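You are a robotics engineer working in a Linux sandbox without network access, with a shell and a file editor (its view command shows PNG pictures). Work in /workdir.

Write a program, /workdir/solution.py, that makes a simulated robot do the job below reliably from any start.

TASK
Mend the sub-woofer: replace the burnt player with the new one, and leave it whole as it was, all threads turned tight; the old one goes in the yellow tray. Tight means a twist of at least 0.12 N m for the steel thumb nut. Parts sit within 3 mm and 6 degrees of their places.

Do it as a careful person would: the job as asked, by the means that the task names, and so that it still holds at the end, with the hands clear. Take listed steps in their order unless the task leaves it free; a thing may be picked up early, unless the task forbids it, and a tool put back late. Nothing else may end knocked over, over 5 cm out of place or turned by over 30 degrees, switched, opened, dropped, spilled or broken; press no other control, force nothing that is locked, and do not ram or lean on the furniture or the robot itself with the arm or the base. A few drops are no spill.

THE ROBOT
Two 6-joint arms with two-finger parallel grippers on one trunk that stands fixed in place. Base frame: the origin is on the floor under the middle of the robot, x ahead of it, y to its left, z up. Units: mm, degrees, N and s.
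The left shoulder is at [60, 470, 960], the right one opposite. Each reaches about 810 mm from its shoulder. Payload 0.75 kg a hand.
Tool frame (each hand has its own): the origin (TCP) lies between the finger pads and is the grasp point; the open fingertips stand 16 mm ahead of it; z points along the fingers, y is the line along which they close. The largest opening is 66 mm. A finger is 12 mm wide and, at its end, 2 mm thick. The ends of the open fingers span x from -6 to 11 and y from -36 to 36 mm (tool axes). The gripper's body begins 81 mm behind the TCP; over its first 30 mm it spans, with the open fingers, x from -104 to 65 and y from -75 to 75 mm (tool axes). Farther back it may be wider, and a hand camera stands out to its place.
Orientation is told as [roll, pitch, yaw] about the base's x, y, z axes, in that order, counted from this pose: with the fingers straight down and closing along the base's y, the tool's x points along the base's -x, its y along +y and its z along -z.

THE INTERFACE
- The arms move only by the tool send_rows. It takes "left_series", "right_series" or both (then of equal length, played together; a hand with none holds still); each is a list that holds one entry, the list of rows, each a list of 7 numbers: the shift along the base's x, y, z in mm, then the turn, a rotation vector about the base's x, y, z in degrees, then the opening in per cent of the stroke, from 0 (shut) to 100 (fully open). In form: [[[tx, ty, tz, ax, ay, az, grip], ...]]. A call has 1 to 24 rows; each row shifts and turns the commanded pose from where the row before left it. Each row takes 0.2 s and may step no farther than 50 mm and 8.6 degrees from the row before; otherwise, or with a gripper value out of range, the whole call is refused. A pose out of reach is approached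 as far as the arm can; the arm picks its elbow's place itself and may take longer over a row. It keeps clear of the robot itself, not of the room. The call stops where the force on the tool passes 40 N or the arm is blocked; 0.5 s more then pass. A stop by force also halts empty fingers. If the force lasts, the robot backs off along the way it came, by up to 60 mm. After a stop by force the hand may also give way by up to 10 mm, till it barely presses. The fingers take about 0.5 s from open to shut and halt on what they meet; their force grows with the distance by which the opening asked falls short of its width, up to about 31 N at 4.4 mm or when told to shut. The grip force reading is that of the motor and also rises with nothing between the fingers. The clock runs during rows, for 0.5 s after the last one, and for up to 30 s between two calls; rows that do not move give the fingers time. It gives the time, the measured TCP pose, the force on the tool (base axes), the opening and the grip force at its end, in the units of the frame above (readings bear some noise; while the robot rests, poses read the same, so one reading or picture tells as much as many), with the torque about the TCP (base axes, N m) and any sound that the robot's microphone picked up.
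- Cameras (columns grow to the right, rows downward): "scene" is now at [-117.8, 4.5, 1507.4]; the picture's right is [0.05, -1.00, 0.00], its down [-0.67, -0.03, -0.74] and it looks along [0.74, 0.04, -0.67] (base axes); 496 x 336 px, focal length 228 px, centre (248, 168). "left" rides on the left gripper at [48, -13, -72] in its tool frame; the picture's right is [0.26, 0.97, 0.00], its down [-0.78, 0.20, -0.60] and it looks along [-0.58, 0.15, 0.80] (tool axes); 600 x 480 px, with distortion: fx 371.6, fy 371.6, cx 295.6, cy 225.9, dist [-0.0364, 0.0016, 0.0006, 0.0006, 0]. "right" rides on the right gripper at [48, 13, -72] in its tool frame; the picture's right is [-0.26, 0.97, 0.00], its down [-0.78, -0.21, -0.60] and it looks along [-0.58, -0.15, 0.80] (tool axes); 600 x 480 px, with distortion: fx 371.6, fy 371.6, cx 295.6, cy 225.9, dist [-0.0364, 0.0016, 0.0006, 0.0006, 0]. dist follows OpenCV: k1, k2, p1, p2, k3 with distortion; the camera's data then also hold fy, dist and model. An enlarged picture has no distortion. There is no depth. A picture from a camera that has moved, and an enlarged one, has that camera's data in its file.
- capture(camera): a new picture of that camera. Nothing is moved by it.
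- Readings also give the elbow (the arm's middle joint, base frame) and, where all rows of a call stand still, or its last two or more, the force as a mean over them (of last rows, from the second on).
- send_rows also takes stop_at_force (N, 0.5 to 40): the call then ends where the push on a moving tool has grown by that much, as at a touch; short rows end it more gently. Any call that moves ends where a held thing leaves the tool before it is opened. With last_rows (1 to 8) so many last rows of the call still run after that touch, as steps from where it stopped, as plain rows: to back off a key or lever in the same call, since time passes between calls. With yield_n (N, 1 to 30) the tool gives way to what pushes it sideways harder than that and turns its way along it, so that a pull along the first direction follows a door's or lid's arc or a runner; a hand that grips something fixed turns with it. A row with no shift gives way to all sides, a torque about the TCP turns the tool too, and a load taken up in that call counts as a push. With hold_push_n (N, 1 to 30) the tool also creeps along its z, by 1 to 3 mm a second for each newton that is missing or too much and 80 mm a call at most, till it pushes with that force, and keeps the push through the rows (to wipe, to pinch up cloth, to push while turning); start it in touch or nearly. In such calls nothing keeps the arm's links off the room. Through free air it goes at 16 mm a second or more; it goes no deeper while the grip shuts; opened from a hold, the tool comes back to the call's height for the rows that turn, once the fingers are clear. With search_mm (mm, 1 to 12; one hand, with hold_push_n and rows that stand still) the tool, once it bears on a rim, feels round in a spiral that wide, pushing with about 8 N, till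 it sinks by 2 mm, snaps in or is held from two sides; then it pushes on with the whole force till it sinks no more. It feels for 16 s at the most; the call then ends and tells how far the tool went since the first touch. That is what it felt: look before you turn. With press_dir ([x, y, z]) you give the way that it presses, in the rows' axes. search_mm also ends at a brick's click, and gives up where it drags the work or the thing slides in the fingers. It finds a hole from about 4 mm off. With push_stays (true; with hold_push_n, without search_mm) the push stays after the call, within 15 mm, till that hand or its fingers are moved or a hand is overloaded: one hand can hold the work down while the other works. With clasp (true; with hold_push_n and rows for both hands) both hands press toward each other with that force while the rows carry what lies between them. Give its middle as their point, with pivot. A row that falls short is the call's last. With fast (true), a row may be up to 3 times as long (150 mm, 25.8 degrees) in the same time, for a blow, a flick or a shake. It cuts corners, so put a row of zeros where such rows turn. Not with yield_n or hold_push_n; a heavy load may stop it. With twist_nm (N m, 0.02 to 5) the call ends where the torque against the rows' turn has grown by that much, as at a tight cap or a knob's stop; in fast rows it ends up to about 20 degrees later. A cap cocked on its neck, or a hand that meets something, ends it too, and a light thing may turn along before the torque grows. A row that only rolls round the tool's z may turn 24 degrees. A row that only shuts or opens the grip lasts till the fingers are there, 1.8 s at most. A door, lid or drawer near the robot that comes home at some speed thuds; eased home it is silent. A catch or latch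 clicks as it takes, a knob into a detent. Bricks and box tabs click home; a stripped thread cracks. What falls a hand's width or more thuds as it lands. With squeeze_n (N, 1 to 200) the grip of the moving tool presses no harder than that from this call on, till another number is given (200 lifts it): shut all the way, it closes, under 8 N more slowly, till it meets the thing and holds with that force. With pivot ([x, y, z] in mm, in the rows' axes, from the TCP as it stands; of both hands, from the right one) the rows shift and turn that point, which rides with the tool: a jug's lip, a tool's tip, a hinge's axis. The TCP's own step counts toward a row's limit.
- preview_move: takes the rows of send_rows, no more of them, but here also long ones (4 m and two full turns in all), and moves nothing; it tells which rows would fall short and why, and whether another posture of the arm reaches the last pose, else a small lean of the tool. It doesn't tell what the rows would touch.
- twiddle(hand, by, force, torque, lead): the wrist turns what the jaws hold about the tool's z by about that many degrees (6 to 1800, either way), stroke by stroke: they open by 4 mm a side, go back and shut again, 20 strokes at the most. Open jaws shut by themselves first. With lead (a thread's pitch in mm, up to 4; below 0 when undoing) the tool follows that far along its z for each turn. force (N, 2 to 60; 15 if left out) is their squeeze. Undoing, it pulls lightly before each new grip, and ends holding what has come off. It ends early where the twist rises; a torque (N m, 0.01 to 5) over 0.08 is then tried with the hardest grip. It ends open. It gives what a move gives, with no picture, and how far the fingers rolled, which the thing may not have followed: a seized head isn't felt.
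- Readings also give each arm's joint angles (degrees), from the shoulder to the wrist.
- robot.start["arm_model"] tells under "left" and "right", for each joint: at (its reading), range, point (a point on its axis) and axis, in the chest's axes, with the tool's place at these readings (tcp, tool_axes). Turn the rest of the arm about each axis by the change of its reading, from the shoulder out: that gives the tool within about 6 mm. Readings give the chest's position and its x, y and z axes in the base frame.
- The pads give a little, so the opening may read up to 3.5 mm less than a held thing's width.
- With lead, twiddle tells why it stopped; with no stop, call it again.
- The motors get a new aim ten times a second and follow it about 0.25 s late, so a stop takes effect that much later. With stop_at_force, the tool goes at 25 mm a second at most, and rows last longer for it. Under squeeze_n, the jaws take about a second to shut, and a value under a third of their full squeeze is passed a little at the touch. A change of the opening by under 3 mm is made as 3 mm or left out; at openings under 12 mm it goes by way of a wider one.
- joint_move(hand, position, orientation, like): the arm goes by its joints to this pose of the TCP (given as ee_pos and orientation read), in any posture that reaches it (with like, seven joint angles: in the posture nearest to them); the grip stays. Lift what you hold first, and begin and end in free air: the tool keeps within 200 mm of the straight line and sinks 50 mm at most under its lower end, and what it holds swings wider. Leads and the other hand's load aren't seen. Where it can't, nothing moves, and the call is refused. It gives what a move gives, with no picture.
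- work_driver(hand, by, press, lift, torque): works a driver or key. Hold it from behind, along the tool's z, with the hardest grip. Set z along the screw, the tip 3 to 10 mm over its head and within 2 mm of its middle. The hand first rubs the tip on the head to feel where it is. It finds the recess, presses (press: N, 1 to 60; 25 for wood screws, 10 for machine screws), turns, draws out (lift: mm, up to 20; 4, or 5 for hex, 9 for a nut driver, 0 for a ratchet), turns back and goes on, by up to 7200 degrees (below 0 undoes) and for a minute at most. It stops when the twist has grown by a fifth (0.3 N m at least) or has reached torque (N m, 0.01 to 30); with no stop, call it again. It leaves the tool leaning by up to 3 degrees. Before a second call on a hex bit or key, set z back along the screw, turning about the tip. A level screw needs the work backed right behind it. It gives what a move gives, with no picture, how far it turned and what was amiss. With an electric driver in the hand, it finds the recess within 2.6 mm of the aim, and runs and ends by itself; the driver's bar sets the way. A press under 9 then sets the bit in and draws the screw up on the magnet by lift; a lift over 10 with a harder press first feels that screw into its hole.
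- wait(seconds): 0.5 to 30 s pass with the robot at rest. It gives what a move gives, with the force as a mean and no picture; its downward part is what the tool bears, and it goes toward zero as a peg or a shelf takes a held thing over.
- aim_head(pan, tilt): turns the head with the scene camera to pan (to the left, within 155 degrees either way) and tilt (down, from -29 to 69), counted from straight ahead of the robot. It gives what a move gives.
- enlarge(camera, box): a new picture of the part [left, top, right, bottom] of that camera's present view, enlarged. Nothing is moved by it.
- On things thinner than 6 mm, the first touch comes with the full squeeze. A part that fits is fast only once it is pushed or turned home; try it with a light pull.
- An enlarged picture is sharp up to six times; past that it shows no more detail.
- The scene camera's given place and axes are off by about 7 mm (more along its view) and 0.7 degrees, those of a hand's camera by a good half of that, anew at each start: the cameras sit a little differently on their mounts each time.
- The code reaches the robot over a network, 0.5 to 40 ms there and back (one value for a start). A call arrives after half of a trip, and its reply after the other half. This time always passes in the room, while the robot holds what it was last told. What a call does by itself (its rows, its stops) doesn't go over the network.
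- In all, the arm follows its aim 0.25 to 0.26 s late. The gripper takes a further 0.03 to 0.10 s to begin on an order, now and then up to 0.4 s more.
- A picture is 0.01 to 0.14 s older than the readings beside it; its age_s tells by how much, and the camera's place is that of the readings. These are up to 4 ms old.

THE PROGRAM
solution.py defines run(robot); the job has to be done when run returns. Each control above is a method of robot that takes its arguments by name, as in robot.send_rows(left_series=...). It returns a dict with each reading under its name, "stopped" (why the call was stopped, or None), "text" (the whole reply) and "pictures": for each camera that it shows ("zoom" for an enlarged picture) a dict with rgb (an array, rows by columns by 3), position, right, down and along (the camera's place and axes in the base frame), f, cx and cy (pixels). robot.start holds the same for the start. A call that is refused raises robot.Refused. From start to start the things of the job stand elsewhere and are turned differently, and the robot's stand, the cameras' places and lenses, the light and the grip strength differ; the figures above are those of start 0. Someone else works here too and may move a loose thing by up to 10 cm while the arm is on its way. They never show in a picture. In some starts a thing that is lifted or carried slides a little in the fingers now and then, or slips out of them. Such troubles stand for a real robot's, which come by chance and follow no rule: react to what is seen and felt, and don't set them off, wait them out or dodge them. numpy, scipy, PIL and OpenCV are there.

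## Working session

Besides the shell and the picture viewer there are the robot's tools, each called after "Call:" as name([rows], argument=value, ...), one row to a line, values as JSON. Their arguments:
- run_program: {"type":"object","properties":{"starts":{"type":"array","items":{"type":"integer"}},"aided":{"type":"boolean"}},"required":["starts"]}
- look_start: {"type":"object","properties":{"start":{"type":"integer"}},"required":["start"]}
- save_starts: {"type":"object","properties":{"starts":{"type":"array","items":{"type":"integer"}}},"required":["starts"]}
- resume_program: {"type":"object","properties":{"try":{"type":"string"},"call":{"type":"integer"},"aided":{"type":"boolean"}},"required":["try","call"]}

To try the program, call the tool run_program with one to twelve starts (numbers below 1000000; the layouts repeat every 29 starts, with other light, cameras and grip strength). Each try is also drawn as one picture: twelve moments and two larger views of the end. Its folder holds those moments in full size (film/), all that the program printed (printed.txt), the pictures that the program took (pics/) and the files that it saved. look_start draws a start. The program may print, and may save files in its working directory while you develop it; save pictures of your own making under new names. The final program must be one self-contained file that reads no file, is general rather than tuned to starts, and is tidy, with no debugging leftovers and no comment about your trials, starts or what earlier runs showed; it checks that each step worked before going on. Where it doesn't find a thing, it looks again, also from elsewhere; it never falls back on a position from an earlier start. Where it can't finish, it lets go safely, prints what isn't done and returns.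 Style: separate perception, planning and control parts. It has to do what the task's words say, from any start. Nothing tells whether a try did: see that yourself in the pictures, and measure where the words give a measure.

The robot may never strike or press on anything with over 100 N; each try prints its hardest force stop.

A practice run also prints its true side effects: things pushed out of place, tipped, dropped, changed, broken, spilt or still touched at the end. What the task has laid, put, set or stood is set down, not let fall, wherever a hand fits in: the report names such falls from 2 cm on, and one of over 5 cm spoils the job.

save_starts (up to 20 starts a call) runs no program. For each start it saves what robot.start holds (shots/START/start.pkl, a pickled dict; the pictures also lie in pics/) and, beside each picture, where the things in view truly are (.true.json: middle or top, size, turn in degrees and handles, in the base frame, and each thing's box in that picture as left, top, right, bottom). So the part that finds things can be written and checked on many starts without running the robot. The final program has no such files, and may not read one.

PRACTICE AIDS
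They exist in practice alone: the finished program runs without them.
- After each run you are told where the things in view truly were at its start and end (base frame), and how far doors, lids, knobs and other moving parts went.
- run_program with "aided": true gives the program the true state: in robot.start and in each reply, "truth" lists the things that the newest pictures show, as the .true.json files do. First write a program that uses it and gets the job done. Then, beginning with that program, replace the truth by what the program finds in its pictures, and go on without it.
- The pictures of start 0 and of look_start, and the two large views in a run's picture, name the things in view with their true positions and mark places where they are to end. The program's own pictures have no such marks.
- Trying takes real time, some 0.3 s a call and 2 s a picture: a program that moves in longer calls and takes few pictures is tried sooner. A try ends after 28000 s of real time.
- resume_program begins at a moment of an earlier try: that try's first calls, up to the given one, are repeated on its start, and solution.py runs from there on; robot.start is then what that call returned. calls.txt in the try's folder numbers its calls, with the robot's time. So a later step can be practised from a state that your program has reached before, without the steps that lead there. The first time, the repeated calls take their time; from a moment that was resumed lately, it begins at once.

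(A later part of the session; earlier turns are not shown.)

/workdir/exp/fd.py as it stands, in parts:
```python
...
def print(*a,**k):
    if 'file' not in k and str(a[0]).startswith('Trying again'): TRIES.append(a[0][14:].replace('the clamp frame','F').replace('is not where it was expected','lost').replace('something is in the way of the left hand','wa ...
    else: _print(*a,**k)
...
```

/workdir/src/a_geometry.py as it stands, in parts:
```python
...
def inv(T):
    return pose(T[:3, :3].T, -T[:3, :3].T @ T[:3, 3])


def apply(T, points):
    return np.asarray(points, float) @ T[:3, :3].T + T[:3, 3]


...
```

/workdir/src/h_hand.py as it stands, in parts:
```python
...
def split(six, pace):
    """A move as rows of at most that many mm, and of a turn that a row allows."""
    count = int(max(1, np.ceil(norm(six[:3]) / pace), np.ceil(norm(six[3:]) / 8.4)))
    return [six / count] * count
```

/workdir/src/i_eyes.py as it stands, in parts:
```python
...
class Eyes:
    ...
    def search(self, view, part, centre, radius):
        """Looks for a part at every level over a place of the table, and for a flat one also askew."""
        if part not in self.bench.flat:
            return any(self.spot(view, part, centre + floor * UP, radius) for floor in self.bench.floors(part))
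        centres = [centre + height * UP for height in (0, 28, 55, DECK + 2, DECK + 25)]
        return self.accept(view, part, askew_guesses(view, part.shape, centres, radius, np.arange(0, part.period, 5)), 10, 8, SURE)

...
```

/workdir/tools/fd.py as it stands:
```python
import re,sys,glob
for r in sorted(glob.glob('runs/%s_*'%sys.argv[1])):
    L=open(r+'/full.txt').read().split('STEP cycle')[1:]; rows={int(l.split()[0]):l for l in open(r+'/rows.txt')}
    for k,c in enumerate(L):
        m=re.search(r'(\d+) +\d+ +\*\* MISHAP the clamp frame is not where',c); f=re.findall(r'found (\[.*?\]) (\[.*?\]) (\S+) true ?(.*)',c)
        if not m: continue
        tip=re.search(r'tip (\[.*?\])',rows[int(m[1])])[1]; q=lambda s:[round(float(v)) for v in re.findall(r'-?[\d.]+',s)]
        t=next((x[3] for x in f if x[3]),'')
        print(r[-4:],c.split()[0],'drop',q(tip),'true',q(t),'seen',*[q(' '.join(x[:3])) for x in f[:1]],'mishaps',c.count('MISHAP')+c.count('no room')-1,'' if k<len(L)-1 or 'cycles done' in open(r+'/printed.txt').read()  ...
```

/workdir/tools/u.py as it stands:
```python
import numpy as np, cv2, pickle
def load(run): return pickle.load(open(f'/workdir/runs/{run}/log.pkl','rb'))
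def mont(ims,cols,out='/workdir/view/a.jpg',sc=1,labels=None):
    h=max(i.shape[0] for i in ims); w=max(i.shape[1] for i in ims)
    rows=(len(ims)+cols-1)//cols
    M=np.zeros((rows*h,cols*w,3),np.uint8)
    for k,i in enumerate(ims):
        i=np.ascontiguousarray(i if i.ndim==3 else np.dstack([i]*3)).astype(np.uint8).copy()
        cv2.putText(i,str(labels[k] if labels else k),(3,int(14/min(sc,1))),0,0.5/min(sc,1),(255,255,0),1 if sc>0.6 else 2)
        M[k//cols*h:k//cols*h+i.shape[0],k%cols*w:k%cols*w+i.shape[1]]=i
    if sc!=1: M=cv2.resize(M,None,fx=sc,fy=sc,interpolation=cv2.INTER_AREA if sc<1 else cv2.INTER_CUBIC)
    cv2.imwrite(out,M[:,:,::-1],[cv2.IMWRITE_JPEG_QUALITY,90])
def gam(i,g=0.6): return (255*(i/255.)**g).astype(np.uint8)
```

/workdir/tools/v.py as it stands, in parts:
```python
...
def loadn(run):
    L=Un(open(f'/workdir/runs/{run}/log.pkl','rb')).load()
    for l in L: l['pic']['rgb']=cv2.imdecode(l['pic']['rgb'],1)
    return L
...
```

Call:
run_program(starts=[4031,4033,4036,4038,4040,4043,4045,4047,4049,4051,4054,4057], aided=true)

```text
start 4031: the program crashed; ended at 1734 s after 810 calls; force stops 0; side effects: sub cabinet was pushed out of place; picture: runs/067_start4031/film.png
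truly, at the start (base frame, mm): new player middle [597.0, -63.0, 756.0], turned 128.0 degrees; sub-woofer face panel middle [495.0, 100.0, 870.0], turned -90.0 degrees; burnt player middle [465.0, 62.0, 866.0], turned -90.0 degrees; yellow tray top [383.0, -103.0, 744.0], turned 105.0 degrees; purple jack plug middle [330.0, 764.0, 746.0], turned -180.0 degrees; yellow jack plug middle [365.0, 763.0, 746.0], turned -178.0 degrees; yellow tray middle [383.0, -103.0, 751.0], turned 105.0 degrees; yellow jack plug middle [400.0, 763.0, 746.0], turned -1.0 degrees; yellow audio lead middle [383.0, 652.0, 742.0]; red jack plug middle [437.0, 763.0, 746.0], turned -180.0 degrees; red jack plug middle [473.0, 763.0, 746.0], turned -1.0 degrees; red audio lead middle [455.0, 665.0, 743.0]; small sub-woofer middle [495.0, 100.0, 817.0], turned -90.0 degrees; test player middle [575.0, 683.0, 777.0], turned -90.0 degrees; test amplifier middle [575.0, 888.0, 777.0], turned -90.0 degrees; front right speaker middle [575.0, 570.0, 792.0], turned -90.0 degrees
truly, at the end (base frame, mm): new player middle [597.0, -63.0, 756.0], turned 128.0 degrees; clamp frame middle [402.0, -12.0, 742.0], turned 79.0 degrees; steel thumb nut middle [344.0, 150.0, 856.0], turned -51.0 degrees; steel thumb nut middle [395.0, 151.0, 856.0], turned -78.0 degrees; sub-woofer face panel middle [393.0, 325.0, 760.0], turned -89.0 degrees; black control knob middle [543.0, 326.0, 747.0], turned -89.0 degrees; black control knob middle [578.0, 280.0, 747.0], turned -91.0 degrees; burnt player middle [385.0, 111.0, 866.0], turned -89.0 degrees; yellow tray top [383.0, -103.0, 744.0], turned 105.0 degrees; small sub-woofer middle [415.0, 149.0, 817.0], turned -89.0 degrees; yellow tray middle [383.0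, -103.0, 751.0], turned 105.0 degrees; sub-woofer leaflet middle [759.0, 217.0, 873.0], turned -98.0 degrees; rear right speaker middle [575.0, 475.0, 792.0], turned -90.0 degrees
400 sx END
629|s8|F lost|F was not found|F lost|F was not found|F lost|something is in the way of the right hand|F lost
764|s11|F lost|F lost|F lost
792|s8|F lost
810|s11|no way was found to move F|no way was found to move F|no way was found to move F|no way was found to move F|no way was found to move F|no way was found to move F|no way was found to move F|no way was found to move F|no way was found to move F
<run_path>.NoRoom: no way was found to move the clamp frame

dev

start 4033: the program crashed; ended at 1217 s after 761 calls; force stops 0; side effects: sub cabinet was pushed out of place; picture: runs/067_start4033/film.png
truly, at the start (base frame, mm): new player middle [457.0, -60.0, 756.0], turned -125.0 degrees; sub-woofer face panel middle [495.0, 100.0, 870.0], turned -90.0 degrees; black control knob middle [419.0, 138.0, 890.0], turned -90.0 degrees; black control knob middle [455.0, 138.0, 890.0], turned -90.0 degrees; black control knob middle [491.0, 138.0, 890.0], turned -90.0 degrees; burnt player middle [465.0, 62.0, 866.0], turned -90.0 degrees; yellow tray top [342.0, -100.0, 744.0], turned -79.0 degrees; yellow tray middle [342.0, -100.0, 751.0], turned -79.0 degrees; small sub-woofer middle [495.0, 100.0, 817.0], turned -90.0 degrees
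truly, at the end (base frame, mm): new player middle [457.0, -60.0, 756.0], turned -125.0 degrees; clamp frame middle [400.0, 103.0, 861.0], turned 94.0 degrees; steel thumb nut middle [357.0, 140.0, 856.0], turned -50.0 degrees; steel thumb nut middle [408.0, 144.0, 856.0], turned -136.0 degrees; sub-woofer face panel middle [405.0, 330.0, 760.0], turned -89.0 degrees; black control knob middle [556.0, 328.0, 747.0], turned -89.0 degrees; black control knob middle [586.0, 282.0, 747.0], turned -89.0 degrees; black control knob middle [601.0, 342.0, 747.0], turned -150.0 degrees; burnt player middle [400.0, 103.0, 866.0], turned -85.0 degrees; yellow tray top [342.0, -100.0, 744.0], turned -79.0 degrees; small sub-woofer middle [428.0, 143.0, 817.0], turned -85.0 degrees; yellow tray middle [342.0, -100.0, 751.0], turned -79.0 degrees; rear right speaker middle [575.0, 475.0, 792.0], turned -90.0 degrees; sub-woofer leaflet middle [784.0, 332.0, 873.0], turned -92.0 degrees
348 sx END
452|s8|F lost|way|way|way|way|way|way
509|s11|F lost
560|s8|F lost
614|s11|F lost
666|s8|F lost
761|s11|F lost|a move fell short
cycles done
dev

start 4036: the program crashed; ended at 847 s after 447 calls; force stops 0; side effects: sub cabinet was pushed out of place; picture: runs/067_start4036/film.png
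truly, at the start (base frame, mm): new player middle [528.0, -114.0, 756.0], turned 152.0 degrees; clamp frame middle [415.0, 12.0, 861.0], turned -90.0 degrees; sub-woofer face panel middle [445.0, 50.0, 870.0], turned -90.0 degrees; black control knob middle [369.0, 88.0, 890.0], turned -90.0 degrees; black control knob middle [405.0, 88.0, 890.0], turned -90.0 degrees; black control knob middle [441.0, 88.0, 890.0], turned -90.0 degrees; burnt player middle [415.0, 12.0, 866.0], turned -90.0 degrees; yellow tray top [383.0, -112.0, 744.0], turned -4.0 degrees; small sub-woofer middle [445.0, 50.0, 817.0], turned -90.0 degrees; yellow tray middle [383.0, -112.0, 751.0], turned -4.0 degrees; rear right speaker middle [525.0, 425.0, 792.0], turned -90.0 degrees
truly, at the end (base frame, mm): new player middle [528.0, -114.0, 756.0], turned 152.0 degrees; clamp frame middle [369.0, 57.0, 872.0], turned -70.0 degrees; steel thumb nut middle [313.0, 114.0, 856.0], turned -47.0 degrees; steel thumb nut middle [364.0, 117.0, 856.0], turned -81.0 degrees; sub-woofer face panel middle [347.0, 319.0, 760.0], turned 3.0 degrees; black control knob middle [469.0, 290.0, 747.0], turned -87.0 degrees; black control knob middle [333.0, 470.0, 747.0], turned -58.0 degrees; burnt player middle [356.0, 75.0, 866.0], turned -87.0 degrees; yellow tray top [383.0, -112.0, 744.0], turned -4.0 degrees; yellow audio lead middle [333.0, 602.0, 742.0]; rear right speaker middle [525.0, 425.0, 792.0], turned -90.0 degrees; front right speaker middle [525.0, 520.0, 792.0], turned -90.0 degrees; red audio lead middle [405.0, 615.0, 743.0]; purple jack plug middle [280.0, 714.0, 746.0], turned -180.0 degrees
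392 sx END
447|s8|F lost|no way was found to move F|no way was found to move F|no way was found to move F|no way was found to move F|no way was found to move F|no way was found to move F|no way was found to move F|no way was found to move F
<run_path>.NoRoom: no way was found to move the clamp frame

dev

start 4038: the program crashed; ended at 1319 s after 803 calls; force stops 0; side effects: none; picture: runs/067_start4038/film.png
truly, at the start (base frame, mm): new player middle [362.0, -96.0, 756.0], turned -117.0 degrees; clamp frame middle [365.0, 112.0, 861.0], turned -90.0 degrees; steel thumb nut middle [418.0, 112.0, 871.0], turned -90.0 degrees; sub-woofer face panel middle [395.0, 150.0, 870.0], turned -90.0 degrees; black control knob middle [355.0, 188.0, 890.0], turned -90.0 degrees; black control knob middle [391.0, 188.0, 890.0], turned -90.0 degrees; burnt player middle [365.0, 112.0, 866.0], turned -90.0 degrees; yellow tray top [332.0, 7.0, 744.0], turned -9.0 degrees; yellow tray middle [332.0, 7.0, 751.0], turned -9.0 degrees; small sub-woofer middle [395.0, 150.0, 817.0], turned -90.0 degrees; rear right speaker middle [475.0, 525.0, 792.0], turned -90.0 degrees; sub-woofer leaflet middle [684.0, 343.0, 873.0], turned -86.0 degrees
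truly, at the end (base frame, mm): new player middle [362.0, -96.0, 756.0], turned -117.0 degrees; clamp frame middle [369.0, 112.0, 861.0], turned -90.0 degrees; steel thumb nut middle [330.0, 153.0, 856.0], turned -65.0 degrees; steel thumb nut middle [379.0, 153.0, 856.0], turned -90.0 degrees; sub-woofer face panel middle [385.0, 331.0, 760.0], turned -90.0 degrees; burnt player middle [369.0, 112.0, 866.0], turned -90.0 degrees; yellow tray top [332.0, 7.0, 744.0], turned -9.0 degrees; small sub-woofer middle [399.0, 150.0, 817.0], turned -90.0 degrees; yellow tray middle [332.0, 7.0, 751.0], turned -9.0 degrees; sub-woofer leaflet middle [684.0, 343.0, 873.0], turned -86.0 degrees; rear right speaker middle [475.0, 525.0, 792.0], turned -90.0 degrees
425 sx END
476|s8|F lost
566|s11|F lost
620|s8|F lost
676|s11|F lost
726|s8|F lost
803|s11|F lost
cycles done
dev

start 4040: the program crashed; ended at 1373 s after 823 calls; force stops 0; side effects: sub cabinet was pushed out of place; picture: runs/067_start4040/film.png
truly, at the start (base frame, mm): new player middle [481.0, -124.0, 756.0], turned -123.0 degrees; clamp frame middle [465.0, 62.0, 861.0], turned -90.0 degrees; sub-woofer face panel middle [495.0, 100.0, 870.0], turned -90.0 degrees; black control knob middle [419.0, 138.0, 890.0], turned -90.0 degrees; black control knob middle [455.0, 138.0, 890.0], turned -90.0 degrees; black control knob middle [491.0, 138.0, 890.0], turned -90.0 degrees; burnt player middle [465.0, 62.0, 866.0], turned -90.0 degrees; yellow tray top [335.0, -75.0, 744.0], turned -99.0 degrees; yellow tray middle [335.0, -75.0, 751.0], turned -99.0 degrees; small sub-woofer middle [495.0, 100.0, 817.0], turned -90.0 degrees
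truly, at the end (base frame, mm): new player middle [481.0, -124.0, 756.0], turned -123.0 degrees; clamp frame middle [446.0, 45.0, 742.0], turned 93.0 degrees; steel thumb nut middle [364.0, 156.0, 856.0], turned -48.0 degrees; steel thumb nut middle [415.0, 155.0, 856.0], turned -110.0 degrees; sub-woofer face panel middle [404.0, 332.0, 760.0], turned -88.0 degrees; black control knob middle [556.0, 332.0, 747.0], turned -91.0 degrees; black control knob middle [371.0, 453.0, 747.0], turned -89.0 degrees; black control knob middle [582.0, 323.0, 747.0], turned -74.0 degrees; burnt player middle [406.0, 114.0, 866.0], turned -88.0 degrees; yellow tray top [335.0, -75.0, 744.0], turned -99.0 degrees; small sub-woofer middle [435.0, 153.0, 817.0], turned -88.0 degrees; yellow tray middle [335.0, -75.0, 751.0], turned -99.0 degrees
437 sx END
500|s8|F lost
593|s11|F lost
649|s8|F lost
777|s11|F lost|F lost|F lost|way
805|s8|F lost
823|s11|no way was found to move F|no way was found to move F|no way was found to move F|no way was found to move F|no way was found to move F|no way was found to move F|no way was found to move F|no way was found to move F|no way was found to move F
<run_path>.NoRoom: no way was found to move the clamp frame

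dev

start 4043: the program crashed; ended at 1012 s after 565 calls; force stops 0; side effects: none; picture: runs/067_start4043/film.png
truly, at the start (base frame, mm): new player middle [308.0, 212.0, 756.0], turned 142.0 degrees; clamp frame middle [365.0, 12.0, 861.0], turned -90.0 degrees; sub-woofer face panel middle [395.0, 50.0, 870.0], turned -90.0 degrees; black control knob middle [319.0, 88.0, 890.0], turned -90.0 degrees; black control knob middle [355.0, 88.0, 890.0], turned -90.0 degrees; black control knob middle [391.0, 88.0, 890.0], turned -90.0 degrees; burnt player middle [365.0, 12.0, 866.0], turned -90.0 degrees; yellow tray top [373.0, -155.0, 744.0], turned -142.0 degrees; small sub-woofer middle [395.0, 50.0, 817.0], turned -90.0 degrees; yellow tray middle [373.0, -155.0, 751.0], turned -142.0 degrees; rear right speaker middle [475.0, 425.0, 792.0], turned -90.0 degrees; sub-woofer leaflet middle [687.0, 248.0, 873.0], turned -95.0 degrees; front right speaker middle [475.0, 520.0, 792.0], turned -90.0 degrees
truly, at the end (base frame, mm): new player middle [297.0, 459.0, 756.0], turned -90.0 degrees; clamp frame middle [607.0, -8.0, 742.0], turned -109.0 degrees; steel thumb nut middle [336.0, 68.0, 856.0], turned -116.0 degrees; sub-woofer face panel middle [368.0, 259.0, 760.0], turned -84.0 degrees; burnt player middle [329.0, 27.0, 866.0], turned -85.0 degrees; yellow tray top [373.0, -155.0, 744.0], turned -142.0 degrees; rear right speaker middle [475.0, 425.0, 792.0], turned -90.0 degrees; front right speaker middle [475.0, 520.0, 792.0], turned -90.0 degrees; yellow audio lead middle [283.0, 602.0, 742.0]; red audio lead middle [355.0, 615.0, 743.0]; test player middle [475.0, 633.0, 777.0], turned -90.0 degrees
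463 sx END
515|s8|F lost
565|s11|F lost|no way was found to move F|no way was found to move F|no way was found to move F|no way was found to move F|no way was found to move F|no way was found to move F|no way was found to move F|no way was found to move F
<run_path>.NoRoom: no way was found to move the clamp frame

dev

start 4045: the program crashed; ended at 1237 s after 773 calls; force stops 0; side effects: sub cabinet was pushed out of place; picture: runs/067_start4045/film.png
truly, at the start (base frame, mm): new player middle [524.0, -43.0, 756.0], turned -144.0 degrees; sub-woofer face panel middle [545.0, 150.0, 870.0], turned -90.0 degrees; black control knob middle [469.0, 188.0, 890.0], turned -90.0 degrees; black control knob middle [505.0, 188.0, 890.0], turned -90.0 degrees; black control knob middle [541.0, 188.0, 890.0], turned -90.0 degrees; burnt player middle [515.0, 112.0, 866.0], turned -90.0 degrees; yellow tray top [382.0, -22.0, 744.0], turned 85.0 degrees; yellow tray middle [382.0, -22.0, 751.0], turned 85.0 degrees; small sub-woofer middle [545.0, 150.0, 817.0], turned -90.0 degrees
truly, at the end (base frame, mm): new player middle [524.0, -43.0, 756.0], turned -144.0 degrees; clamp frame middle [501.0, 68.0, 742.0], turned -97.0 degrees; steel thumb nut middle [399.0, 189.0, 856.0], turned -59.0 degrees; steel thumb nut middle [448.0, 193.0, 856.0], turned -92.0 degrees; sub-woofer face panel middle [456.0, 377.0, 760.0], turned -85.0 degrees; black control knob middle [381.0, 483.0, 747.0], turned -85.0 degrees; black control knob middle [607.0, 375.0, 747.0], turned -87.0 degrees; black control knob middle [440.0, 497.0, 747.0], turned -95.0 degrees; burnt player middle [443.0, 151.0, 866.0], turned -84.0 degrees; yellow tray top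 [382.0, -22.0, 744.0], turned 85.0 degrees; small sub-woofer middle [469.0, 192.0, 817.0], turned -84.0 degrees; yellow tray middle [382.0, -22.0, 751.0], turned 85.0 degrees; sub-woofer leaflet middle [783.0, 235.0, 873.0], turned -95.0 degrees
402 sx END
460|s8|F lost
540|s11|F lost
598|s8|F lost
727|s11|F lost|F lost
755|s8|F lost
773|s11|no way was found to move F|no way was found to move F|no way was found to move F|no way was found to move F|no way was found to move F|no way was found to move F|no way was found to move F|no way was found to move F|no way was found to move F
<run_path>.NoRoom: no way was found to move the clamp frame

dev

start 4047: the program crashed; ended at 1020 s after 578 calls; force stops 0; side effects: sub cabinet was pushed out of place; picture: runs/067_start4047/film.png
truly, at the start (base frame, mm): new player middle [442.0, -141.0, 756.0], turned -19.0 degrees; sub-woofer face panel middle [445.0, 50.0, 870.0], turned -90.0 degrees; black control knob middle [369.0, 88.0, 890.0], turned -90.0 degrees; black control knob middle [405.0, 88.0, 890.0], turned -90.0 degrees; black control knob middle [441.0, 88.0, 890.0], turned -90.0 degrees; burnt player middle [415.0, 12.0, 866.0], turned -90.0 degrees; yellow tray top [304.0, -154.0, 744.0], turned -79.0 degrees; yellow tray middle [304.0, -154.0, 751.0], turned -79.0 degrees; small sub-woofer middle [445.0, 50.0, 817.0], turned -90.0 degrees; rear right speaker middle [525.0, 425.0, 792.0], turned -90.0 degrees; sub-woofer leaflet middle [703.0, 163.0, 873.0], turned -85.0 degrees
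truly, at the end (base frame, mm): new player middle [442.0, -141.0, 756.0], turned -19.0 degrees; clamp frame middle [363.0, -11.0, 742.0], turned 77.0 degrees; steel thumb nut middle [308.0, 103.0, 856.0], turned -60.0 degrees; steel thumb nut middle [358.0, 104.0, 856.0], turned -107.0 degrees; sub-woofer face panel middle [338.0, 308.0, 760.0], turned 1.0 degrees; black control knob middle [460.0, 277.0, 747.0], turned -89.0 degrees; black control knob middle [533.0, 234.0, 747.0], turned -91.0 degrees; black control knob middle [518.0, 278.0, 747.0], turned -119.0 degrees; burnt player middle [350.0, 63.0, 866.0], turned -89.0 degrees; yellow tray top [304.0, -154.0, 744.0], turned -79.0 degrees; yellow audio lead middle [333.0, 602.0, 742.0]; rear right speaker middle [525.0, 425.0, 792.0], turned -90.0 degrees; front right speaker middle [525.0, 520.0, 792.0], turned -90.0 degrees; red audio lead middle [405.0, 615.0, 743.0]; yellow tray middle [304.0, -154.0, 751.0], turned -79.0 degrees
390 sx END
444|s8|F lost
526|s11|F lost
560|s8|F lost
578|s11|no way was found to move F|no way was found to move F|no way was found to move F|no way was found to move F|no way was found to move F|no way was found to move F|no way was found to move F|no way was found to move F|no way was found to move F
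<run_path>.NoRoom: no way was found to move the clamp frame

dev

start 4049: the program crashed; ended at 1287 s after 601 calls; force stops 0; side effects: sub cabinet was pushed out of place; picture: runs/067_start4049/film.png
truly, at the start (base frame, mm): new player middle [550.0, -161.0, 756.0], turned -137.0 degrees; sub-woofer face panel middle [445.0, 0.0, 870.0], turned -90.0 degrees; black control knob middle [369.0, 38.0, 890.0], turned -90.0 degrees; black control knob middle [405.0, 38.0, 890.0], turned -90.0 degrees; black control knob middle [441.0, 38.0, 890.0], turned -90.0 degrees; burnt player middle [415.0, -38.0, 866.0], turned -90.0 degrees; yellow tray top [340.0, -204.0, 744.0], turned -88.0 degrees; small sub-woofer middle [445.0, 0.0, 817.0], turned -90.0 degrees; yellow tray middle [340.0, -204.0, 751.0], turned -88.0 degrees; rear right speaker middle [525.0, 375.0, 792.0], turned -90.0 degrees; sub-woofer leaflet middle [735.0, 138.0, 873.0], turned -86.0 degrees
truly, at the end (base frame, mm): new player middle [550.0, -161.0, 756.0], turned -137.0 degrees; clamp frame middle [371.0, 11.0, 871.0], turned -28.0 degrees; steel thumb nut middle [295.0, 64.0, 856.0], turned -49.0 degrees; steel thumb nut middle [345.0, 73.0, 856.0], turned -38.0 degrees; sub-woofer face panel middle [365.0, 293.0, 760.0], turned 11.0 degrees; black control knob middle [502.0, 234.0, 747.0], turned -83.0 degrees; black control knob middle [547.0, 233.0, 747.0], turned -110.0 degrees; black control knob middle [547.0, 188.0, 747.0], turned -110.0 degrees; burnt player middle [342.0, 32.0, 866.0], turned -80.0 degrees; yellow tray top [340.0, -204.0, 744.0], turned -88.0 degrees; small sub-woofer middle [365.0, 74.0, 817.0], turned -80.0 degrees; yellow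 tray middle [340.0, -204.0, 751.0], turned -88.0 degrees; yellow audio lead middle [333.0, 552.0, 742.0]; red audio lead middle [405.0, 565.0, 743.0]; front right speaker middle [525.0, 470.0, 792.0], turned -90.0 degrees; rear right speaker middle [525.0, 375.0, 792.0], turned -90.0 degrees
417 sx END
601|s8|F lost|F was not found|F lost|something is in the way of the right hand|F lost|something is in the way of the right hand|F lost|F lost|no way was found to move F
<run_path>.NoRoom: no way was found to move the clamp frame

dev

start 4051: the program crashed; ended at 2198 s after 969 calls; force stops 0; side effects: sub cabinet was pushed out of place; picture: runs/067_start4051/film.png
truly, at the start (base frame, mm): new player middle [482.0, -47.0, 756.0], turned 79.0 degrees; sub-woofer face panel middle [495.0, 100.0, 870.0], turned -90.0 degrees; black control knob middle [419.0, 138.0, 890.0], turned -90.0 degrees; black control knob middle [455.0, 138.0, 890.0], turned -90.0 degrees; black control knob middle [491.0, 138.0, 890.0], turned -90.0 degrees; burnt player middle [465.0, 62.0, 866.0], turned -90.0 degrees; yellow tray top [354.0, -91.0, 744.0], turned -111.0 degrees; yellow tray middle [354.0, -91.0, 751.0], turned -111.0 degrees; small sub-woofer middle [495.0, 100.0, 817.0], turned -90.0 degrees
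truly, at the end (base frame, mm): new player middle [482.0, -47.0, 756.0], turned 79.0 degrees; clamp frame middle [438.0, 130.0, 873.0], turned -93.0 degrees; steel thumb nut middle [353.0, 159.0, 856.0], turned -59.0 degrees; steel thumb nut middle [403.0, 161.0, 856.0], turned -114.0 degrees; sub-woofer face panel middle [397.0, 334.0, 760.0], turned -88.0 degrees; black control knob middle [384.0, 453.0, 747.0], turned -88.0 degrees; burnt player middle [395.0, 119.0, 866.0], turned -89.0 degrees; yellow tray top [354.0, -91.0, 744.0], turned -111.0 degrees; yellow audio lead middle [383.0, 652.0, 742.0]; small sub-woofer middle [424.0, 158.0, 817.0], turned -88.0 degrees; rear right speaker middle [575.0, 475.0, 792.0], turned -90.0 degrees
405 sx END
459|s8|F lost
517|s11|F lost
573|s8|F lost
969|s11|F lost|F was not found|F lost|F was not found|F lost|F was not found|F lost|F was not found|F lost
<run_path>.Mishap: the clamp frame was not found

dev

start 4054: the program crashed; ended at 1323 s after 826 calls; force stops 0; side effects: sub cabinet was pushed out of place; picture: runs/067_start4054/film.png
truly, at the start (base frame, mm): new player middle [522.0, -99.0, 756.0], turned 114.0 degrees; sub-woofer face panel middle [495.0, 100.0, 870.0], turned -90.0 degrees; black control knob middle [419.0, 138.0, 890.0], turned -90.0 degrees; black control knob middle [455.0, 138.0, 890.0], turned -90.0 degrees; black control knob middle [491.0, 138.0, 890.0], turned -90.0 degrees; burnt player middle [465.0, 62.0, 866.0], turned -90.0 degrees; yellow tray top [342.0, -104.0, 744.0], turned -67.0 degrees; yellow tray middle [342.0, -104.0, 751.0], turned -67.0 degrees; small sub-woofer middle [495.0, 100.0, 817.0], turned -90.0 degrees
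truly, at the end (base frame, mm): new player middle [522.0, -99.0, 756.0], turned 114.0 degrees; clamp frame middle [399.0, 107.0, 861.0], turned -91.0 degrees; steel thumb nut middle [360.0, 149.0, 856.0], turned -44.0 degrees; steel thumb nut middle [411.0, 150.0, 856.0], turned -142.0 degrees; sub-woofer face panel middle [402.0, 330.0, 760.0], turned -89.0 degrees; black control knob middle [388.0, 450.0, 747.0], turned -84.0 degrees; burnt player middle [400.0, 107.0, 866.0], turned -92.0 degrees; yellow tray top [342.0, -104.0, 744.0], turned -67.0 degrees; small sub-woofer middle [430.0, 144.0, 817.0], turned -91.0 degrees; yellow tray middle [342.0, -104.0, 751.0], turned -67.0 degrees; rear right speaker middle [575.0, 475.0, 792.0], turned -90.0 degrees; sub-woofer leaflet middle [754.0, 338.0, 873.0], turned -97.0 degrees
446 sx END
478|s8
531|s11|F lost
587|s8|F lost
686|s11|F lost|way|way
738|s8|F lost
826|s11|F lost
cycles done
dev

start 4057: the program crashed; ended at 974 s after 556 calls; force stops 0; side effects: sub cabinet was pushed out of place; picture: runs/067_start4057/film.png
truly, at the start (base frame, mm): new player middle [520.0, -79.0, 756.0], turned 116.0 degrees; sub-woofer face panel middle [495.0, 100.0, 870.0], turned -90.0 degrees; black control knob middle [419.0, 138.0, 890.0], turned -90.0 degrees; black control knob middle [455.0, 138.0, 890.0], turned -90.0 degrees; black control knob middle [491.0, 138.0, 890.0], turned -90.0 degrees; burnt player middle [465.0, 62.0, 866.0], turned -90.0 degrees; yellow tray top [316.0, -6.0, 744.0], turned -99.0 degrees; small sub-woofer middle [495.0, 100.0, 817.0], turned -90.0 degrees; yellow tray middle [316.0, -6.0, 751.0], turned -99.0 degrees
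truly, at the end (base frame, mm): new player middle [520.0, -79.0, 756.0], turned 116.0 degrees; clamp frame middle [476.0, 34.0, 742.0], turned 99.0 degrees; steel thumb nut middle [417.0, 163.0, 856.0], turned -126.0 degrees; sub-woofer face panel middle [388.0, 348.0, 760.0], turned -87.0 degrees; black control knob middle [536.0, 334.0, 747.0], turned -147.0 degrees; black control knob middle [585.0, 333.0, 747.0], turned -86.0 degrees; burnt player middle [410.0, 122.0, 866.0], turned -87.0 degrees; yellow tray top [308.0, -5.0, 744.0], turned -94.0 degrees; small sub-woofer middle [437.0, 161.0, 817.0], turned -87.0 degrees; yellow tray middle [308.0, -5.0, 751.0], turned -94.0 degrees; sub-woofer leaflet middle [821.0, 207.0, 873.0], turned -89.0 degrees; rear right speaker middle [575.0, 475.0, 792.0], turned -90.0 degrees
348 sx END
402|s8|F lost
487|s11|F lost
513|s8|F lost
556|s11|F lost|no way was found to move F|no way was found to move F|no way was found to move F|no way was found to move F|no way was found to move F|no way was found to move F|no way was found to move F|no way was found to move F
<run_path>.NoRoom: no way was found to move the clamp frame

dev
```

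```bash
cd /workdir && cp old/final_065.py solution.py && python3 tools/fd.py 067 | cut -c1-150
```

```text
4031 8 drop [25, -38, 182] true [0, -51, 131, 73] seen [23, -37, 188, 0, 0, 0] mishaps 6 
4031 11 drop [2, -55, 183] true [] seen [9, -120, -1, 0, 0, 25] mishaps 2 
4031 8 drop [17, -38, 184] true [-16, -156, 2, 0] seen [-18, -157, 6, 4, -1, -11] mishaps 0 
4033 8 drop [-5, -41, 183] true [-24, -33, 133, 65] seen [-28, -27, 132, -66, 0, 0] mishaps 6 
4033 11 drop [18, 321, 184] true [-16, 312, 1, 0] seen [-23, 316, -2, 0, 0, 177] mishaps 0 
4033 8 drop [64, 5, 156] true [66, -1, 118, 0] seen [62, 6, 118, 0, 0, 0] mishaps 0 
4033 11 drop [64, -2, 158] true [65, -7, 118, 0] seen [62, -1, 118, 0, 0, 0] mishaps 0 
4033 8 drop [59, -40, 182] true [50, -46, 131, 18] seen [46, -40, 130, 0, 18, 1] mishaps 0 
4033 11 drop [41, -38, 171] true [80, -46, 116, 9] seen [77, -39, 113, 8, 2, -1] mishaps 1 
4036 8 drop [26, -34, 181] true [-25, -57, 132, 73] seen [-9, 169, 10, -32, 10, -83] mishaps 9 FAILED
4038 8 drop [60, 6, 169] true [59, 7, 117, 12] seen [62, 12, 115, -11, 2, 2] mishaps 0 
4038 11 drop [44, -35, 172] true [88, -44, 114, 14] seen [93, -39, 114, 0, 13, 0] mishaps 0 
4038 8 drop [64, -35, 181] true [70, -43, 117, 10] seen [75, -38, 115, 9, 2, 1] mishaps 0 
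4038 11 drop [10, -35, 176] true [45, -25, 120, 2] seen [51, -21, 118, 0, 0, -21] mishaps 0 
4038 8 drop [60, -36, 182] true [30, -42, 134, 20] seen [36, -37, 133, -9, 18, -12] mishaps 0 
4038 11 drop [18, -34, 174] true [40, -38, 133, 18] seen [44, -33, 131, -1, 18, -4] mishaps 0 
4040 8 drop [64, 7, 168] true [174, 64, 1, 180] seen [170, 68, 1, 0, 0, 89] mishaps 0 
4040 11 drop [76, 18, 176] true [96, 19, 116, 168] seen [93, 22, 114, 11, -6, 158] mishaps 0 
4040 8 drop [59, -16, 168] true [91, -36, 115, 171] seen [89, -33, 114, 8, 5, -3] mishaps 0 
4040 11 drop [65, -7, 138] true [66, -11, 117, 180] seen [63, -7, 118, 0, 0, -3] mishaps 3 
4040 8 drop [3, -38, 182] true [10, -112, -1, 180] seen [8, -109, -2, 0, 0, 1] mishaps 0 
4043 8 drop [37, -38, 185] true [32, -49, 133, 20] seen [34, -47, 133, 1, 20, -9] mishaps 0 
4043 11 drop [62, -38, 184] true [243, -98, 1, 180] seen [252, -99, -8, 0, 0, -23] mishaps 9 FAILED
4045 8 drop [-28, -40, 170] true [-23, -43, 119, 0] seen [-30, -38, 121, 0, 0, 0] mishaps 0 
4045 11 drop [-28, -34, 175] true [28, -45, 131, 19] seen [21, -40, 132, 0, 19, -5] mishaps 0 
4045 8 drop [-28, -38, 173] true [-22, -43, 118, 0] seen [-30, -38, 121, 0, 0, 0] mishaps 0 
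4045 11 drop [39, -36, 173] true [65, -41, 125, 18] seen [59, -36, 127, 0, 18, 1] mishaps 1 
4045 8 drop [24, -36, 180] true [26, -133, -2, 0] seen [20, -128, 0, 0, 0, -13] mishaps 0 
4047 8 drop [57, -3, 170] true [95, -30, 114, 17] seen [94, -32, 115, 1, 15, 2] mishaps 0 
4047 11 drop [4, -34, 174] true [93, -31, 114, 16] seen [92, -32, 116, 2, 16, 0] mishaps 0 
4047 8 drop [18, -36, 181] true [-18, -110, 0, 180] seen [-11, -113, -8, 0, 0, -15] mishaps 0 
4049 8 drop [37, -35, 181] true [-11, -50, 132, 68] seen [37, -35, 188, 0, 0, 0] mishaps 9 FAILED
4051 8 drop [61, -33, 186] true [73, -38, 116, 9] seen [76, -37, 115, 10, 2, 1] mishaps 0 
4051 11 drop [67, -16, 182] true [61, -7, 118, 2] seen [63, -6, 118, 0, 0, 0] mishaps 0 
4051 8 drop [59, -16, 172] true [74, -39, 115, 9] seen [75, -38, 115, 10, 3, 0] mishaps 0 
4051 11 drop [-16, -34, 174] true [12, -30, 131, 63] seen [-17, -35, 175, 0, 0, 0] mishaps 9 FAILED
4054 11 drop [61, -24, 184] true [64, -9, 117, 0] seen [64, -2, 116, 0, 0, 0] mishaps 0 
4054 8 drop [61, -34, 179] true [91, -42, 114, 13] seen [93, -34, 115, 3, 13, 2] mishaps 0 
4054 11 drop [-15, -34, 172] true [3, -6, 121, 175] seen [5, 1, 121, 4, 3, -15] mishaps 2 
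4054 8 drop [52, -37, 182] true [31, -50, 130, 161] seen [31, -42, 133, 0, 20, -10] mishaps 0 
4054 11 drop [-1, -35, 172] true [6, -8, 115, 2] seen [7, 0, 115, 1, -3, -7] mishaps 0 
4057 8 drop [58, -36, 184] true [21, -43, 132, 19] seen [18, -41, 131, 0, 19, -4] mishaps 0 
4057 11 drop [6, -36, 173] true [98, -36, 114, 16] seen [92, -32, 118, 1, 15, 0] mishaps 0 
4057 8 drop [13, -38, 182] true [22, -180, 1, 180] seen [20, -177, 1, 0, 0, 5] mishaps 0 
4057 11 drop [34, -95, 176] true [35, -131, 1, 180] seen [32, -128, 2, 0, 0, 6] mishaps 9 FAILED
```

```bash
cd /workdir && for r in runs/0[3-6]*_start*; do case $r in runs/066*|runs/067*) continue;; esac; n=$(grep -c "clamp frame" $r/printed.txt 2>/dev/null); if grep -qE "again: the clamp frame is not where|MISHAP the clamp frame is not where" $r/printed.txt $r/full.txt 2>/dev/null; then echo "$r n=$n $(grep -E 'mended|Stopped' $r/printed.txt | cut -c1-70)"; fi; done; ls runs | cut -c1-3 | uniq -c | tail -36 | tr '\n' ' '
```

```text
runs/044_start12 n=5 
runs/044_start7 n=1 
runs/047_start19 n=5 
runs/047_start3 n=1 
runs/048_start0 n=3 
runs/048_start24 n=4 
runs/048_start5 n=5 
runs/048_start6 n=2 
runs/050_start31 n=2 
runs/050_start33 n=4 
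runs/050_start39 n=2 
runs/050_start41 n=2 
runs/050_start43 n=5 
runs/050_start45 n=5 
runs/050_start50 n=2 
runs/053_start85 n=1 
runs/053_start90 n=1 
runs/054_start108 n=1 
runs/060_start2011 n=2 Stopped: the sub-woofer is not where it was expected. Not done: lift o
runs/060_start2025 n=1 The sub-woofer is mended.
runs/065_start4012 n=2 The sub-woofer is mended.
runs/065_start4022 n=1 The sub-woofer is mended.
```

```bash
cd /workdir && cat exp/common.py | head -90; cat tools/v.py | head -40
```

```text
# ---------------------------------------------------------------- development harness
import sys, pickle, functools, traceback
np.set_printoptions(precision=1, suppress=True, linewidth=200)
LOG=[]; CTX=[]; STATE=None; STOP=99; CALLS0=0
def extra(r): return [l for l in r['text'].split('\n') if not l.startswith(('left_','right_','left joints','right joints','time','chest','head ','stops so far'))]
class Proxy:
    def __init__(s,r,n=0): s.r=r; s.n=n; s.t=0; s.start=r.start; s.Refused=r.Refused; s.truth=None; s.rows=open('rows.txt','w')
    def __getattr__(s,k):
        def f(**a):
            r=getattr(s.r,k)(**a); s.n+=1; s.t=r.get('time',s.t)
            if r.get('pictures'): s.pic=list(r['pictures'].values())[0]; s.truth=r.get('truth')
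            s.last=r
            if k=='send_rows' and extra(r): say('  !',r['stopped'],*extra(r))
            return r
        return f
    def __reduce__(s): return (get_proxy,())
def get_proxy(): return PX
FULL=open('full.txt','w')
def say(*a):
    print('%4d %4.0f'%(PX.n,PX.t),*a,file=FULL,flush=True)
    if LOUD or '**' in str(a[0]) or a[0]=='END': print(PX.n,'s'+CTX[-1],*a)
LOUD=False; Shape.bores=[]
def tru(*names):
    for t in PX.truth or []:
        if 'centre' in t and any(n in t['name'] for n in names): say('    true',t['name'],t['centre'],t.get('yaw'),t.get('tilt'),t.get('foot_top_z'))
def hook(cls,name):
    def deco(g):
        f=getattr(cls,name); setattr(cls,name,functools.wraps(f)(lambda *a,**k:g(f,*a,**k)))
    return deco
def tipbox(h): return apply(inv(h.calibration.box())@h.pose,(0,0,16))
def keep(view,tag):
    p=dict(PX.pic); p['rgb']=cv2.imencode('.png',view.rgb)[1]
    view.log=dict(tag=CTX[-1]+':'+tag,n=PX.n,pic=p,pose=view.pose,screens=list(view.screens),truth=PX.truth,fits=[]); LOG.append(view.log); return view
@hook(Eyes,'through')
def _(f,s,h,of_load=False):
    v=keep(f(s,h,of_load),'load' if of_load else h.side); v.log.update(tool=h.pose,mount=s.calibration.mount(h.side),box=s.calibration.box(),opening=h.opening); return v
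@hook(Eyes,'scene')
def _(f,s,*a): return keep(f(s,*a),'scene')
_refine=refine; BEST=[]
def refine(view,shape,*a,**k):
    f=_refine(view,shape,*a,**k); BEST.append((f.merit,f,view,shape)); return f
def best():
    m,f,v,sh=max(BEST,key=lambda b:b[0]); v.log['fits'].append((sh,f.T)); return 'm%.2f n%d'%(m,f.count)
@hook(Eyes,'sight')
def _(f,s,h,*a):
    BEST.clear(); b=s.calibration.box()
    try: return f(s,h,*a)
    finally:
        t=best(); d=gap(s.calibration.box(),b)[[0,1,2,5]]
        if norm(d)>2.5 and CTX[-1]!='0' or float(t[1:5])<.58: say('  sight',t,d)
_bs=best_standing; SC=[0]
def best_standing(view,shape,*a,**k):
    r=_bs(view,shape,*a,**k); SC[0]=r[0]
    if r[1] is not None: view.log['fits'].append((shape,inv(view.pose)@r[1]))
    return r
@hook(Eyes,'accept')
def _(f,s,v,p,*a,**k):
    b=p.pose; r=f(s,v,p,*a,**k); say('  see',p.name,'%.2f'%SC[0],r and (p.pose[:3,3] if b is None else gap(p.pose,b)[[0,1,2,5]]),*(['tilt',rotvec(slope(p.pose))[:2],'box',apply(inv(s.bench.woofer.pose),p.pose[:3,3])] if r and (tilt(p.pose)>7 or len(a)>2 and a[1]==10) else [])); return r
@hook(Eyes,'check_load')
def _(f,s,h,p,held,**k):
    BEST.clear(); r=f(s,h,p,held,**k); say('  load',best(),gap(r@shift(*p.hold),held@shift(*p.hold)),'w',h.opening); return r
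@hook(Hand,'send')
def _(f,h,steps,*a,**k):
    try: return f(h,steps,*a,**k)
    finally: print(PX.n,PX.t,h.side[0],len(steps),np.sum(steps,0),'tip',tipbox(h),'F',h.force,'Tz %.2f'%h.twist,'w',h.opening,'lag',gap(h.aim,h.read)-h.free_lag,*extra(PX.last),file=PX.rows,flush=True); h.fmin=min(getattr(h,'fmin',0),h.force[2])
@hook(Hand,'sink')
def _(f,h,g,*a,**k): r=f(h,g,*a,**k); say('  sink left %.1f'%r,'xy',h.miss(g)[:2],'F',h.force); return r
@hook(Hand,'pull')
def _(f,h,*a): h.fmin=0; r=f(h,*a); say('  pull',a,r,'Fmin',h.fmin,'w',h.opening) if h.grip<80 or h.fmin<-7 else None; return r
@hook(Hand,'press')
def _(f,h,*a): z=h.pose[2,3]; r=f(h,*a); say('  press',r,'F',h.force,'dz %.1f'%(h.pose[2,3]-z),'strain %.0f'%h.strain); return r
TW=[]
@hook(Hand,'wind')
def _(f,h,*a): n=PX.n; r=f(h,*a); TW.append('%.0f%s'%(100*r,'|'*(a[1]>9))); return r
@hook(Skills,'tighten')
def _(f,*a):
    TW.clear()
    try: return f(*a)
    finally: say('  twists',*TW)
@hook(Mishap,'__init__')
def _(f,s,*a): f(s,*a); say('  no room' if isinstance(s,NoRoom) else '  ** MISHAP',*a,[x.name for x in traceback.extract_stack() if x.name not in('<lambda>','_','__init__')][-3:])
@hook(Skills,'grasp')
def _(f,s,h,p,*a):
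    f(s,h,p,*a)
    if GRASP_PICS: v=s.eyes.through(h); v.log.update(tag='grasp '+p.name,part=p.pose)
GRASP_PICS=False
@hook(Hand,'settle')
def _(f,h,g,*a):
    n=PX.n; f(h,g,*a)
    if PX.n-n>3: say('  settle',PX.n-n,h.miss(g),gap(g,h.pose)[3:],'slack %.0f'%h.arm.slack(h.read))
import sys,glob; sys.path[:0]=['/workdir/tools']
from u import *
exec(''.join(open(f).read() for f in sorted(glob.glob('/workdir/src/*.py'))))
def mkview(l):
    v=View(l['pic']); v.pose=l['pose']
    if l.get('mount') is not None: v.screens=[(finger_shape(l['opening'],.7),inv(l['mount']))]
    return v
def draw(view,shape,T,im=None,col=(255,0,0),up=1,g=.8):
    im=cv2.resize(gam(view.rgb,g),None,fx=up,fy=up,interpolation=cv2.INTER_CUBIC) if im is None else im
    for u in outline(view,shape,T)[1]: cv2.circle(im,tuple(np.round(((u+.5)*up-.5)*16).astype(int)),10,col,-1,cv2.LINE_AA,4)
    return im
def ortho(v,T,x0,x1,y0,y1,z,S=3,g=1):
    X,Y=np.meshgrid(np.arange(x0,x1,1/S),np.arange(y1,y0,-1/S)); uv=v.project(apply(T,np.dstack([X,Y,X*0+z]))).astype(np.float32)
    o=gam(cv2.remap(v.rgb,uv[...,0],uv[...,1],cv2.INTER_CUBIC),g); st=20 if S<4 else 10
    for x in range(-200,201,st):
        if x0<x<x1: cv2.putText(o,str(x),(int((x-x0)*S)-10,o.shape[0]-3),0,.35,(255,0,255))
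        for y in range(-200,201,st): cv2.circle(o,(int((x-x0)*S),int((y1-y)*S)),1,(255,0,255),-1)
    for y in range(-200,201,st): cv2.putText(o,str(y),(1,int((y1-y)*S)+4),0,.35,(255,0,255))
    return o
def truthpose(l,name,k=0):
    t=[t for t in l['truth'] if name in t['name'] and 'centre' in t][k]; return shift(*t['centre'][:2],t['foot_top_z'][0])@spin(t['yaw']+90)
def bundle(make,par,views,Ts,widths=(4,3,2,1.5,1,1),tie=None,ps=(10,3)):
    """fits shape parameters (dict) and per-view poses"""
    keys=list(par); x=np.array([par[k] for k in keys],float)+1e-3*np.arange(len(keys)); x0=x.copy(); Ts=list(Ts); n=len(x); tie=tie or list(range(len(views)))
    def allp(x,eye):
        s=make(**dict(zip(keys,x))); h=s.hides; s.hides=lambda p,e:np.zeros(len(p),bool); return s.edges(eye),h
    for wd in widths:
        m=max(tie)+1; H=np.diag(np.r_[np.full(n,1/25),np.tile([ps[0]**-2.]*3+[ps[1]**-2.]*3,m)]); b=np.r_[(x0-x)/25,np.zeros(6*m)]; sh=[]
        for v,T,i in zip(views,Ts,tie):
            eye=inv(T)[:3,3]; (P,D,S),h=allp(x,eye); Pc=apply(T,P); uv=v.project(Pc); t=unit(v.project(apply(T,P+.1*D))-uv); nn=np.c_[t[:,1],-t[:,0]]
            ok=~h(P,eye)&v.inside(uv)&~v.screened(Pc)&(Pc[:,2]>15)
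            if ok.sum()<5: sh.append(0); continue
            d,w=nearest_edges(v,uv[ok],nn[ok],S[ok],wd*(v.focal[0]/370)**.7); sh.append(w.mean()); J=np.zeros((ok.sum(),len(b)))
            f=lambda Q:((v.project(apply(T,Q))-uv)*nn).sum(1)[ok]/1e-5
            for k in range(n): J[:,k]=f(allp(x+1e-5*np.eye(n)[k],eye)[0][0])
            for k in range(6): J[:,n+6*i+k]=f(apply(motion(1e-5*np.eye(6)[k]),P))
            H+=J.T@(J*w[:,None]); b+=J.T@(w*d)
        dx=np.linalg.solve(H,b); x+=dx[:n]; Ts=[T@motion(dx[n+6*i:n+6*i+6]) for T,i in zip(Ts,tie)]
    sd=np.sqrt(np.diag(np.linalg.inv(H))); print(' '.join('%s=%.2f(%.2f)'%a for a in zip(keys,x,sd)),np.round(sh,2))
    return make(**dict(zip(keys,x))),Ts
```

```bash
cd /workdir && cat > /tmp/rs.py <<'EOF'
exec(open('/workdir/tools/v.py').read())
import re,os,inspect
for r in sorted(glob.glob('/workdir/runs/0[45]*_start*')):
    if not os.path.exists(r+'/full.txt') or not os.path.exists(r+'/log.pkl'): continue
    s=open(r+'/full.txt').read()
    ms=[m for m in re.finditer(r'(\d+) +\d+ +\*\* MISHAP the clamp frame is not where it was expected (.*)',s) if 'send' in m[2] or 'lift' in m[2]]
    if not ms: continue
    run=r.split('/')[-1]
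    try: L=loadn(run)
    except Exception as e: print(run,e); continue
    rows={int(l.split()[0]):l for l in open(r+'/rows.txt')} if os.path.exists(r+'/rows.txt') else {}
    for m in ms:
        n=int(m[1]); tip=re.search(r'tip (\[.*?\])',rows.get(n,'tip []'))[1]
        for l in (L.values() if isinstance(L,dict) else L):
            t=[t for t in l.get('truth') or [] if 'clamp' in t['name'] and 'centre' in t]
            if l['n']>n and t and l.get('box') is not None:
                print(run,n,l['tag'],'tip',tip,'true',apply(inv(l['box']),t[0]['centre']).round(),t[0].get('tilt'),m[2][-25:]); break
        else: print(run,n,'tip',tip,'no truth')
EOF
grep -n "def loadn" -A8 tools/u.py tools/v.py | head -20; python3 /tmp/rs.py 2>&1 | tail -40
```

```text
tools/v.py:43:def loadn(run):
tools/v.py-44-    L=Un(open(f'/workdir/runs/{run}/log.pkl','rb')).load()
tools/v.py-45-    for l in L: l['pic']['rgb']=cv2.imdecode(l['pic']['rgb'],1)
tools/v.py-46-    return L
tools/v.py-47-def nview(l):
tools/v.py-48-    v=View(l['pic']); v.pose=l['pose']; v.screens=l['screens']; return v
tools/v.py-49-def shown(l):
tools/v.py-50-    v=nview(l); im=gam(v.rgb,.8).copy()
tools/v.py-51-    for (sh,T),c in zip(l['fits'][::-1],((255,0,0),(0,0,255),(255,0,255))): draw(v,sh,T,im,c)
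047_start19 412 8:left tip [-15.6  48.5 177.8] true [-20.   7. 122.] 13 _down', 'follow', 'send']
048_start6 446 8:left tip [-28.3   3.3 174.8] true [-27.   2. 124.] 6 offer', 'travel', 'send']
050_start43 464 8:left tip [  2.3 -25.1 179.1] true [ 11. -28. 133.] 75 offer', 'travel', 'send']
054_start108 411 8:left tip [ 29.1 -10.5 182. ] true [-38.   9. 121.] 174 _down', 'follow', 'send']
```

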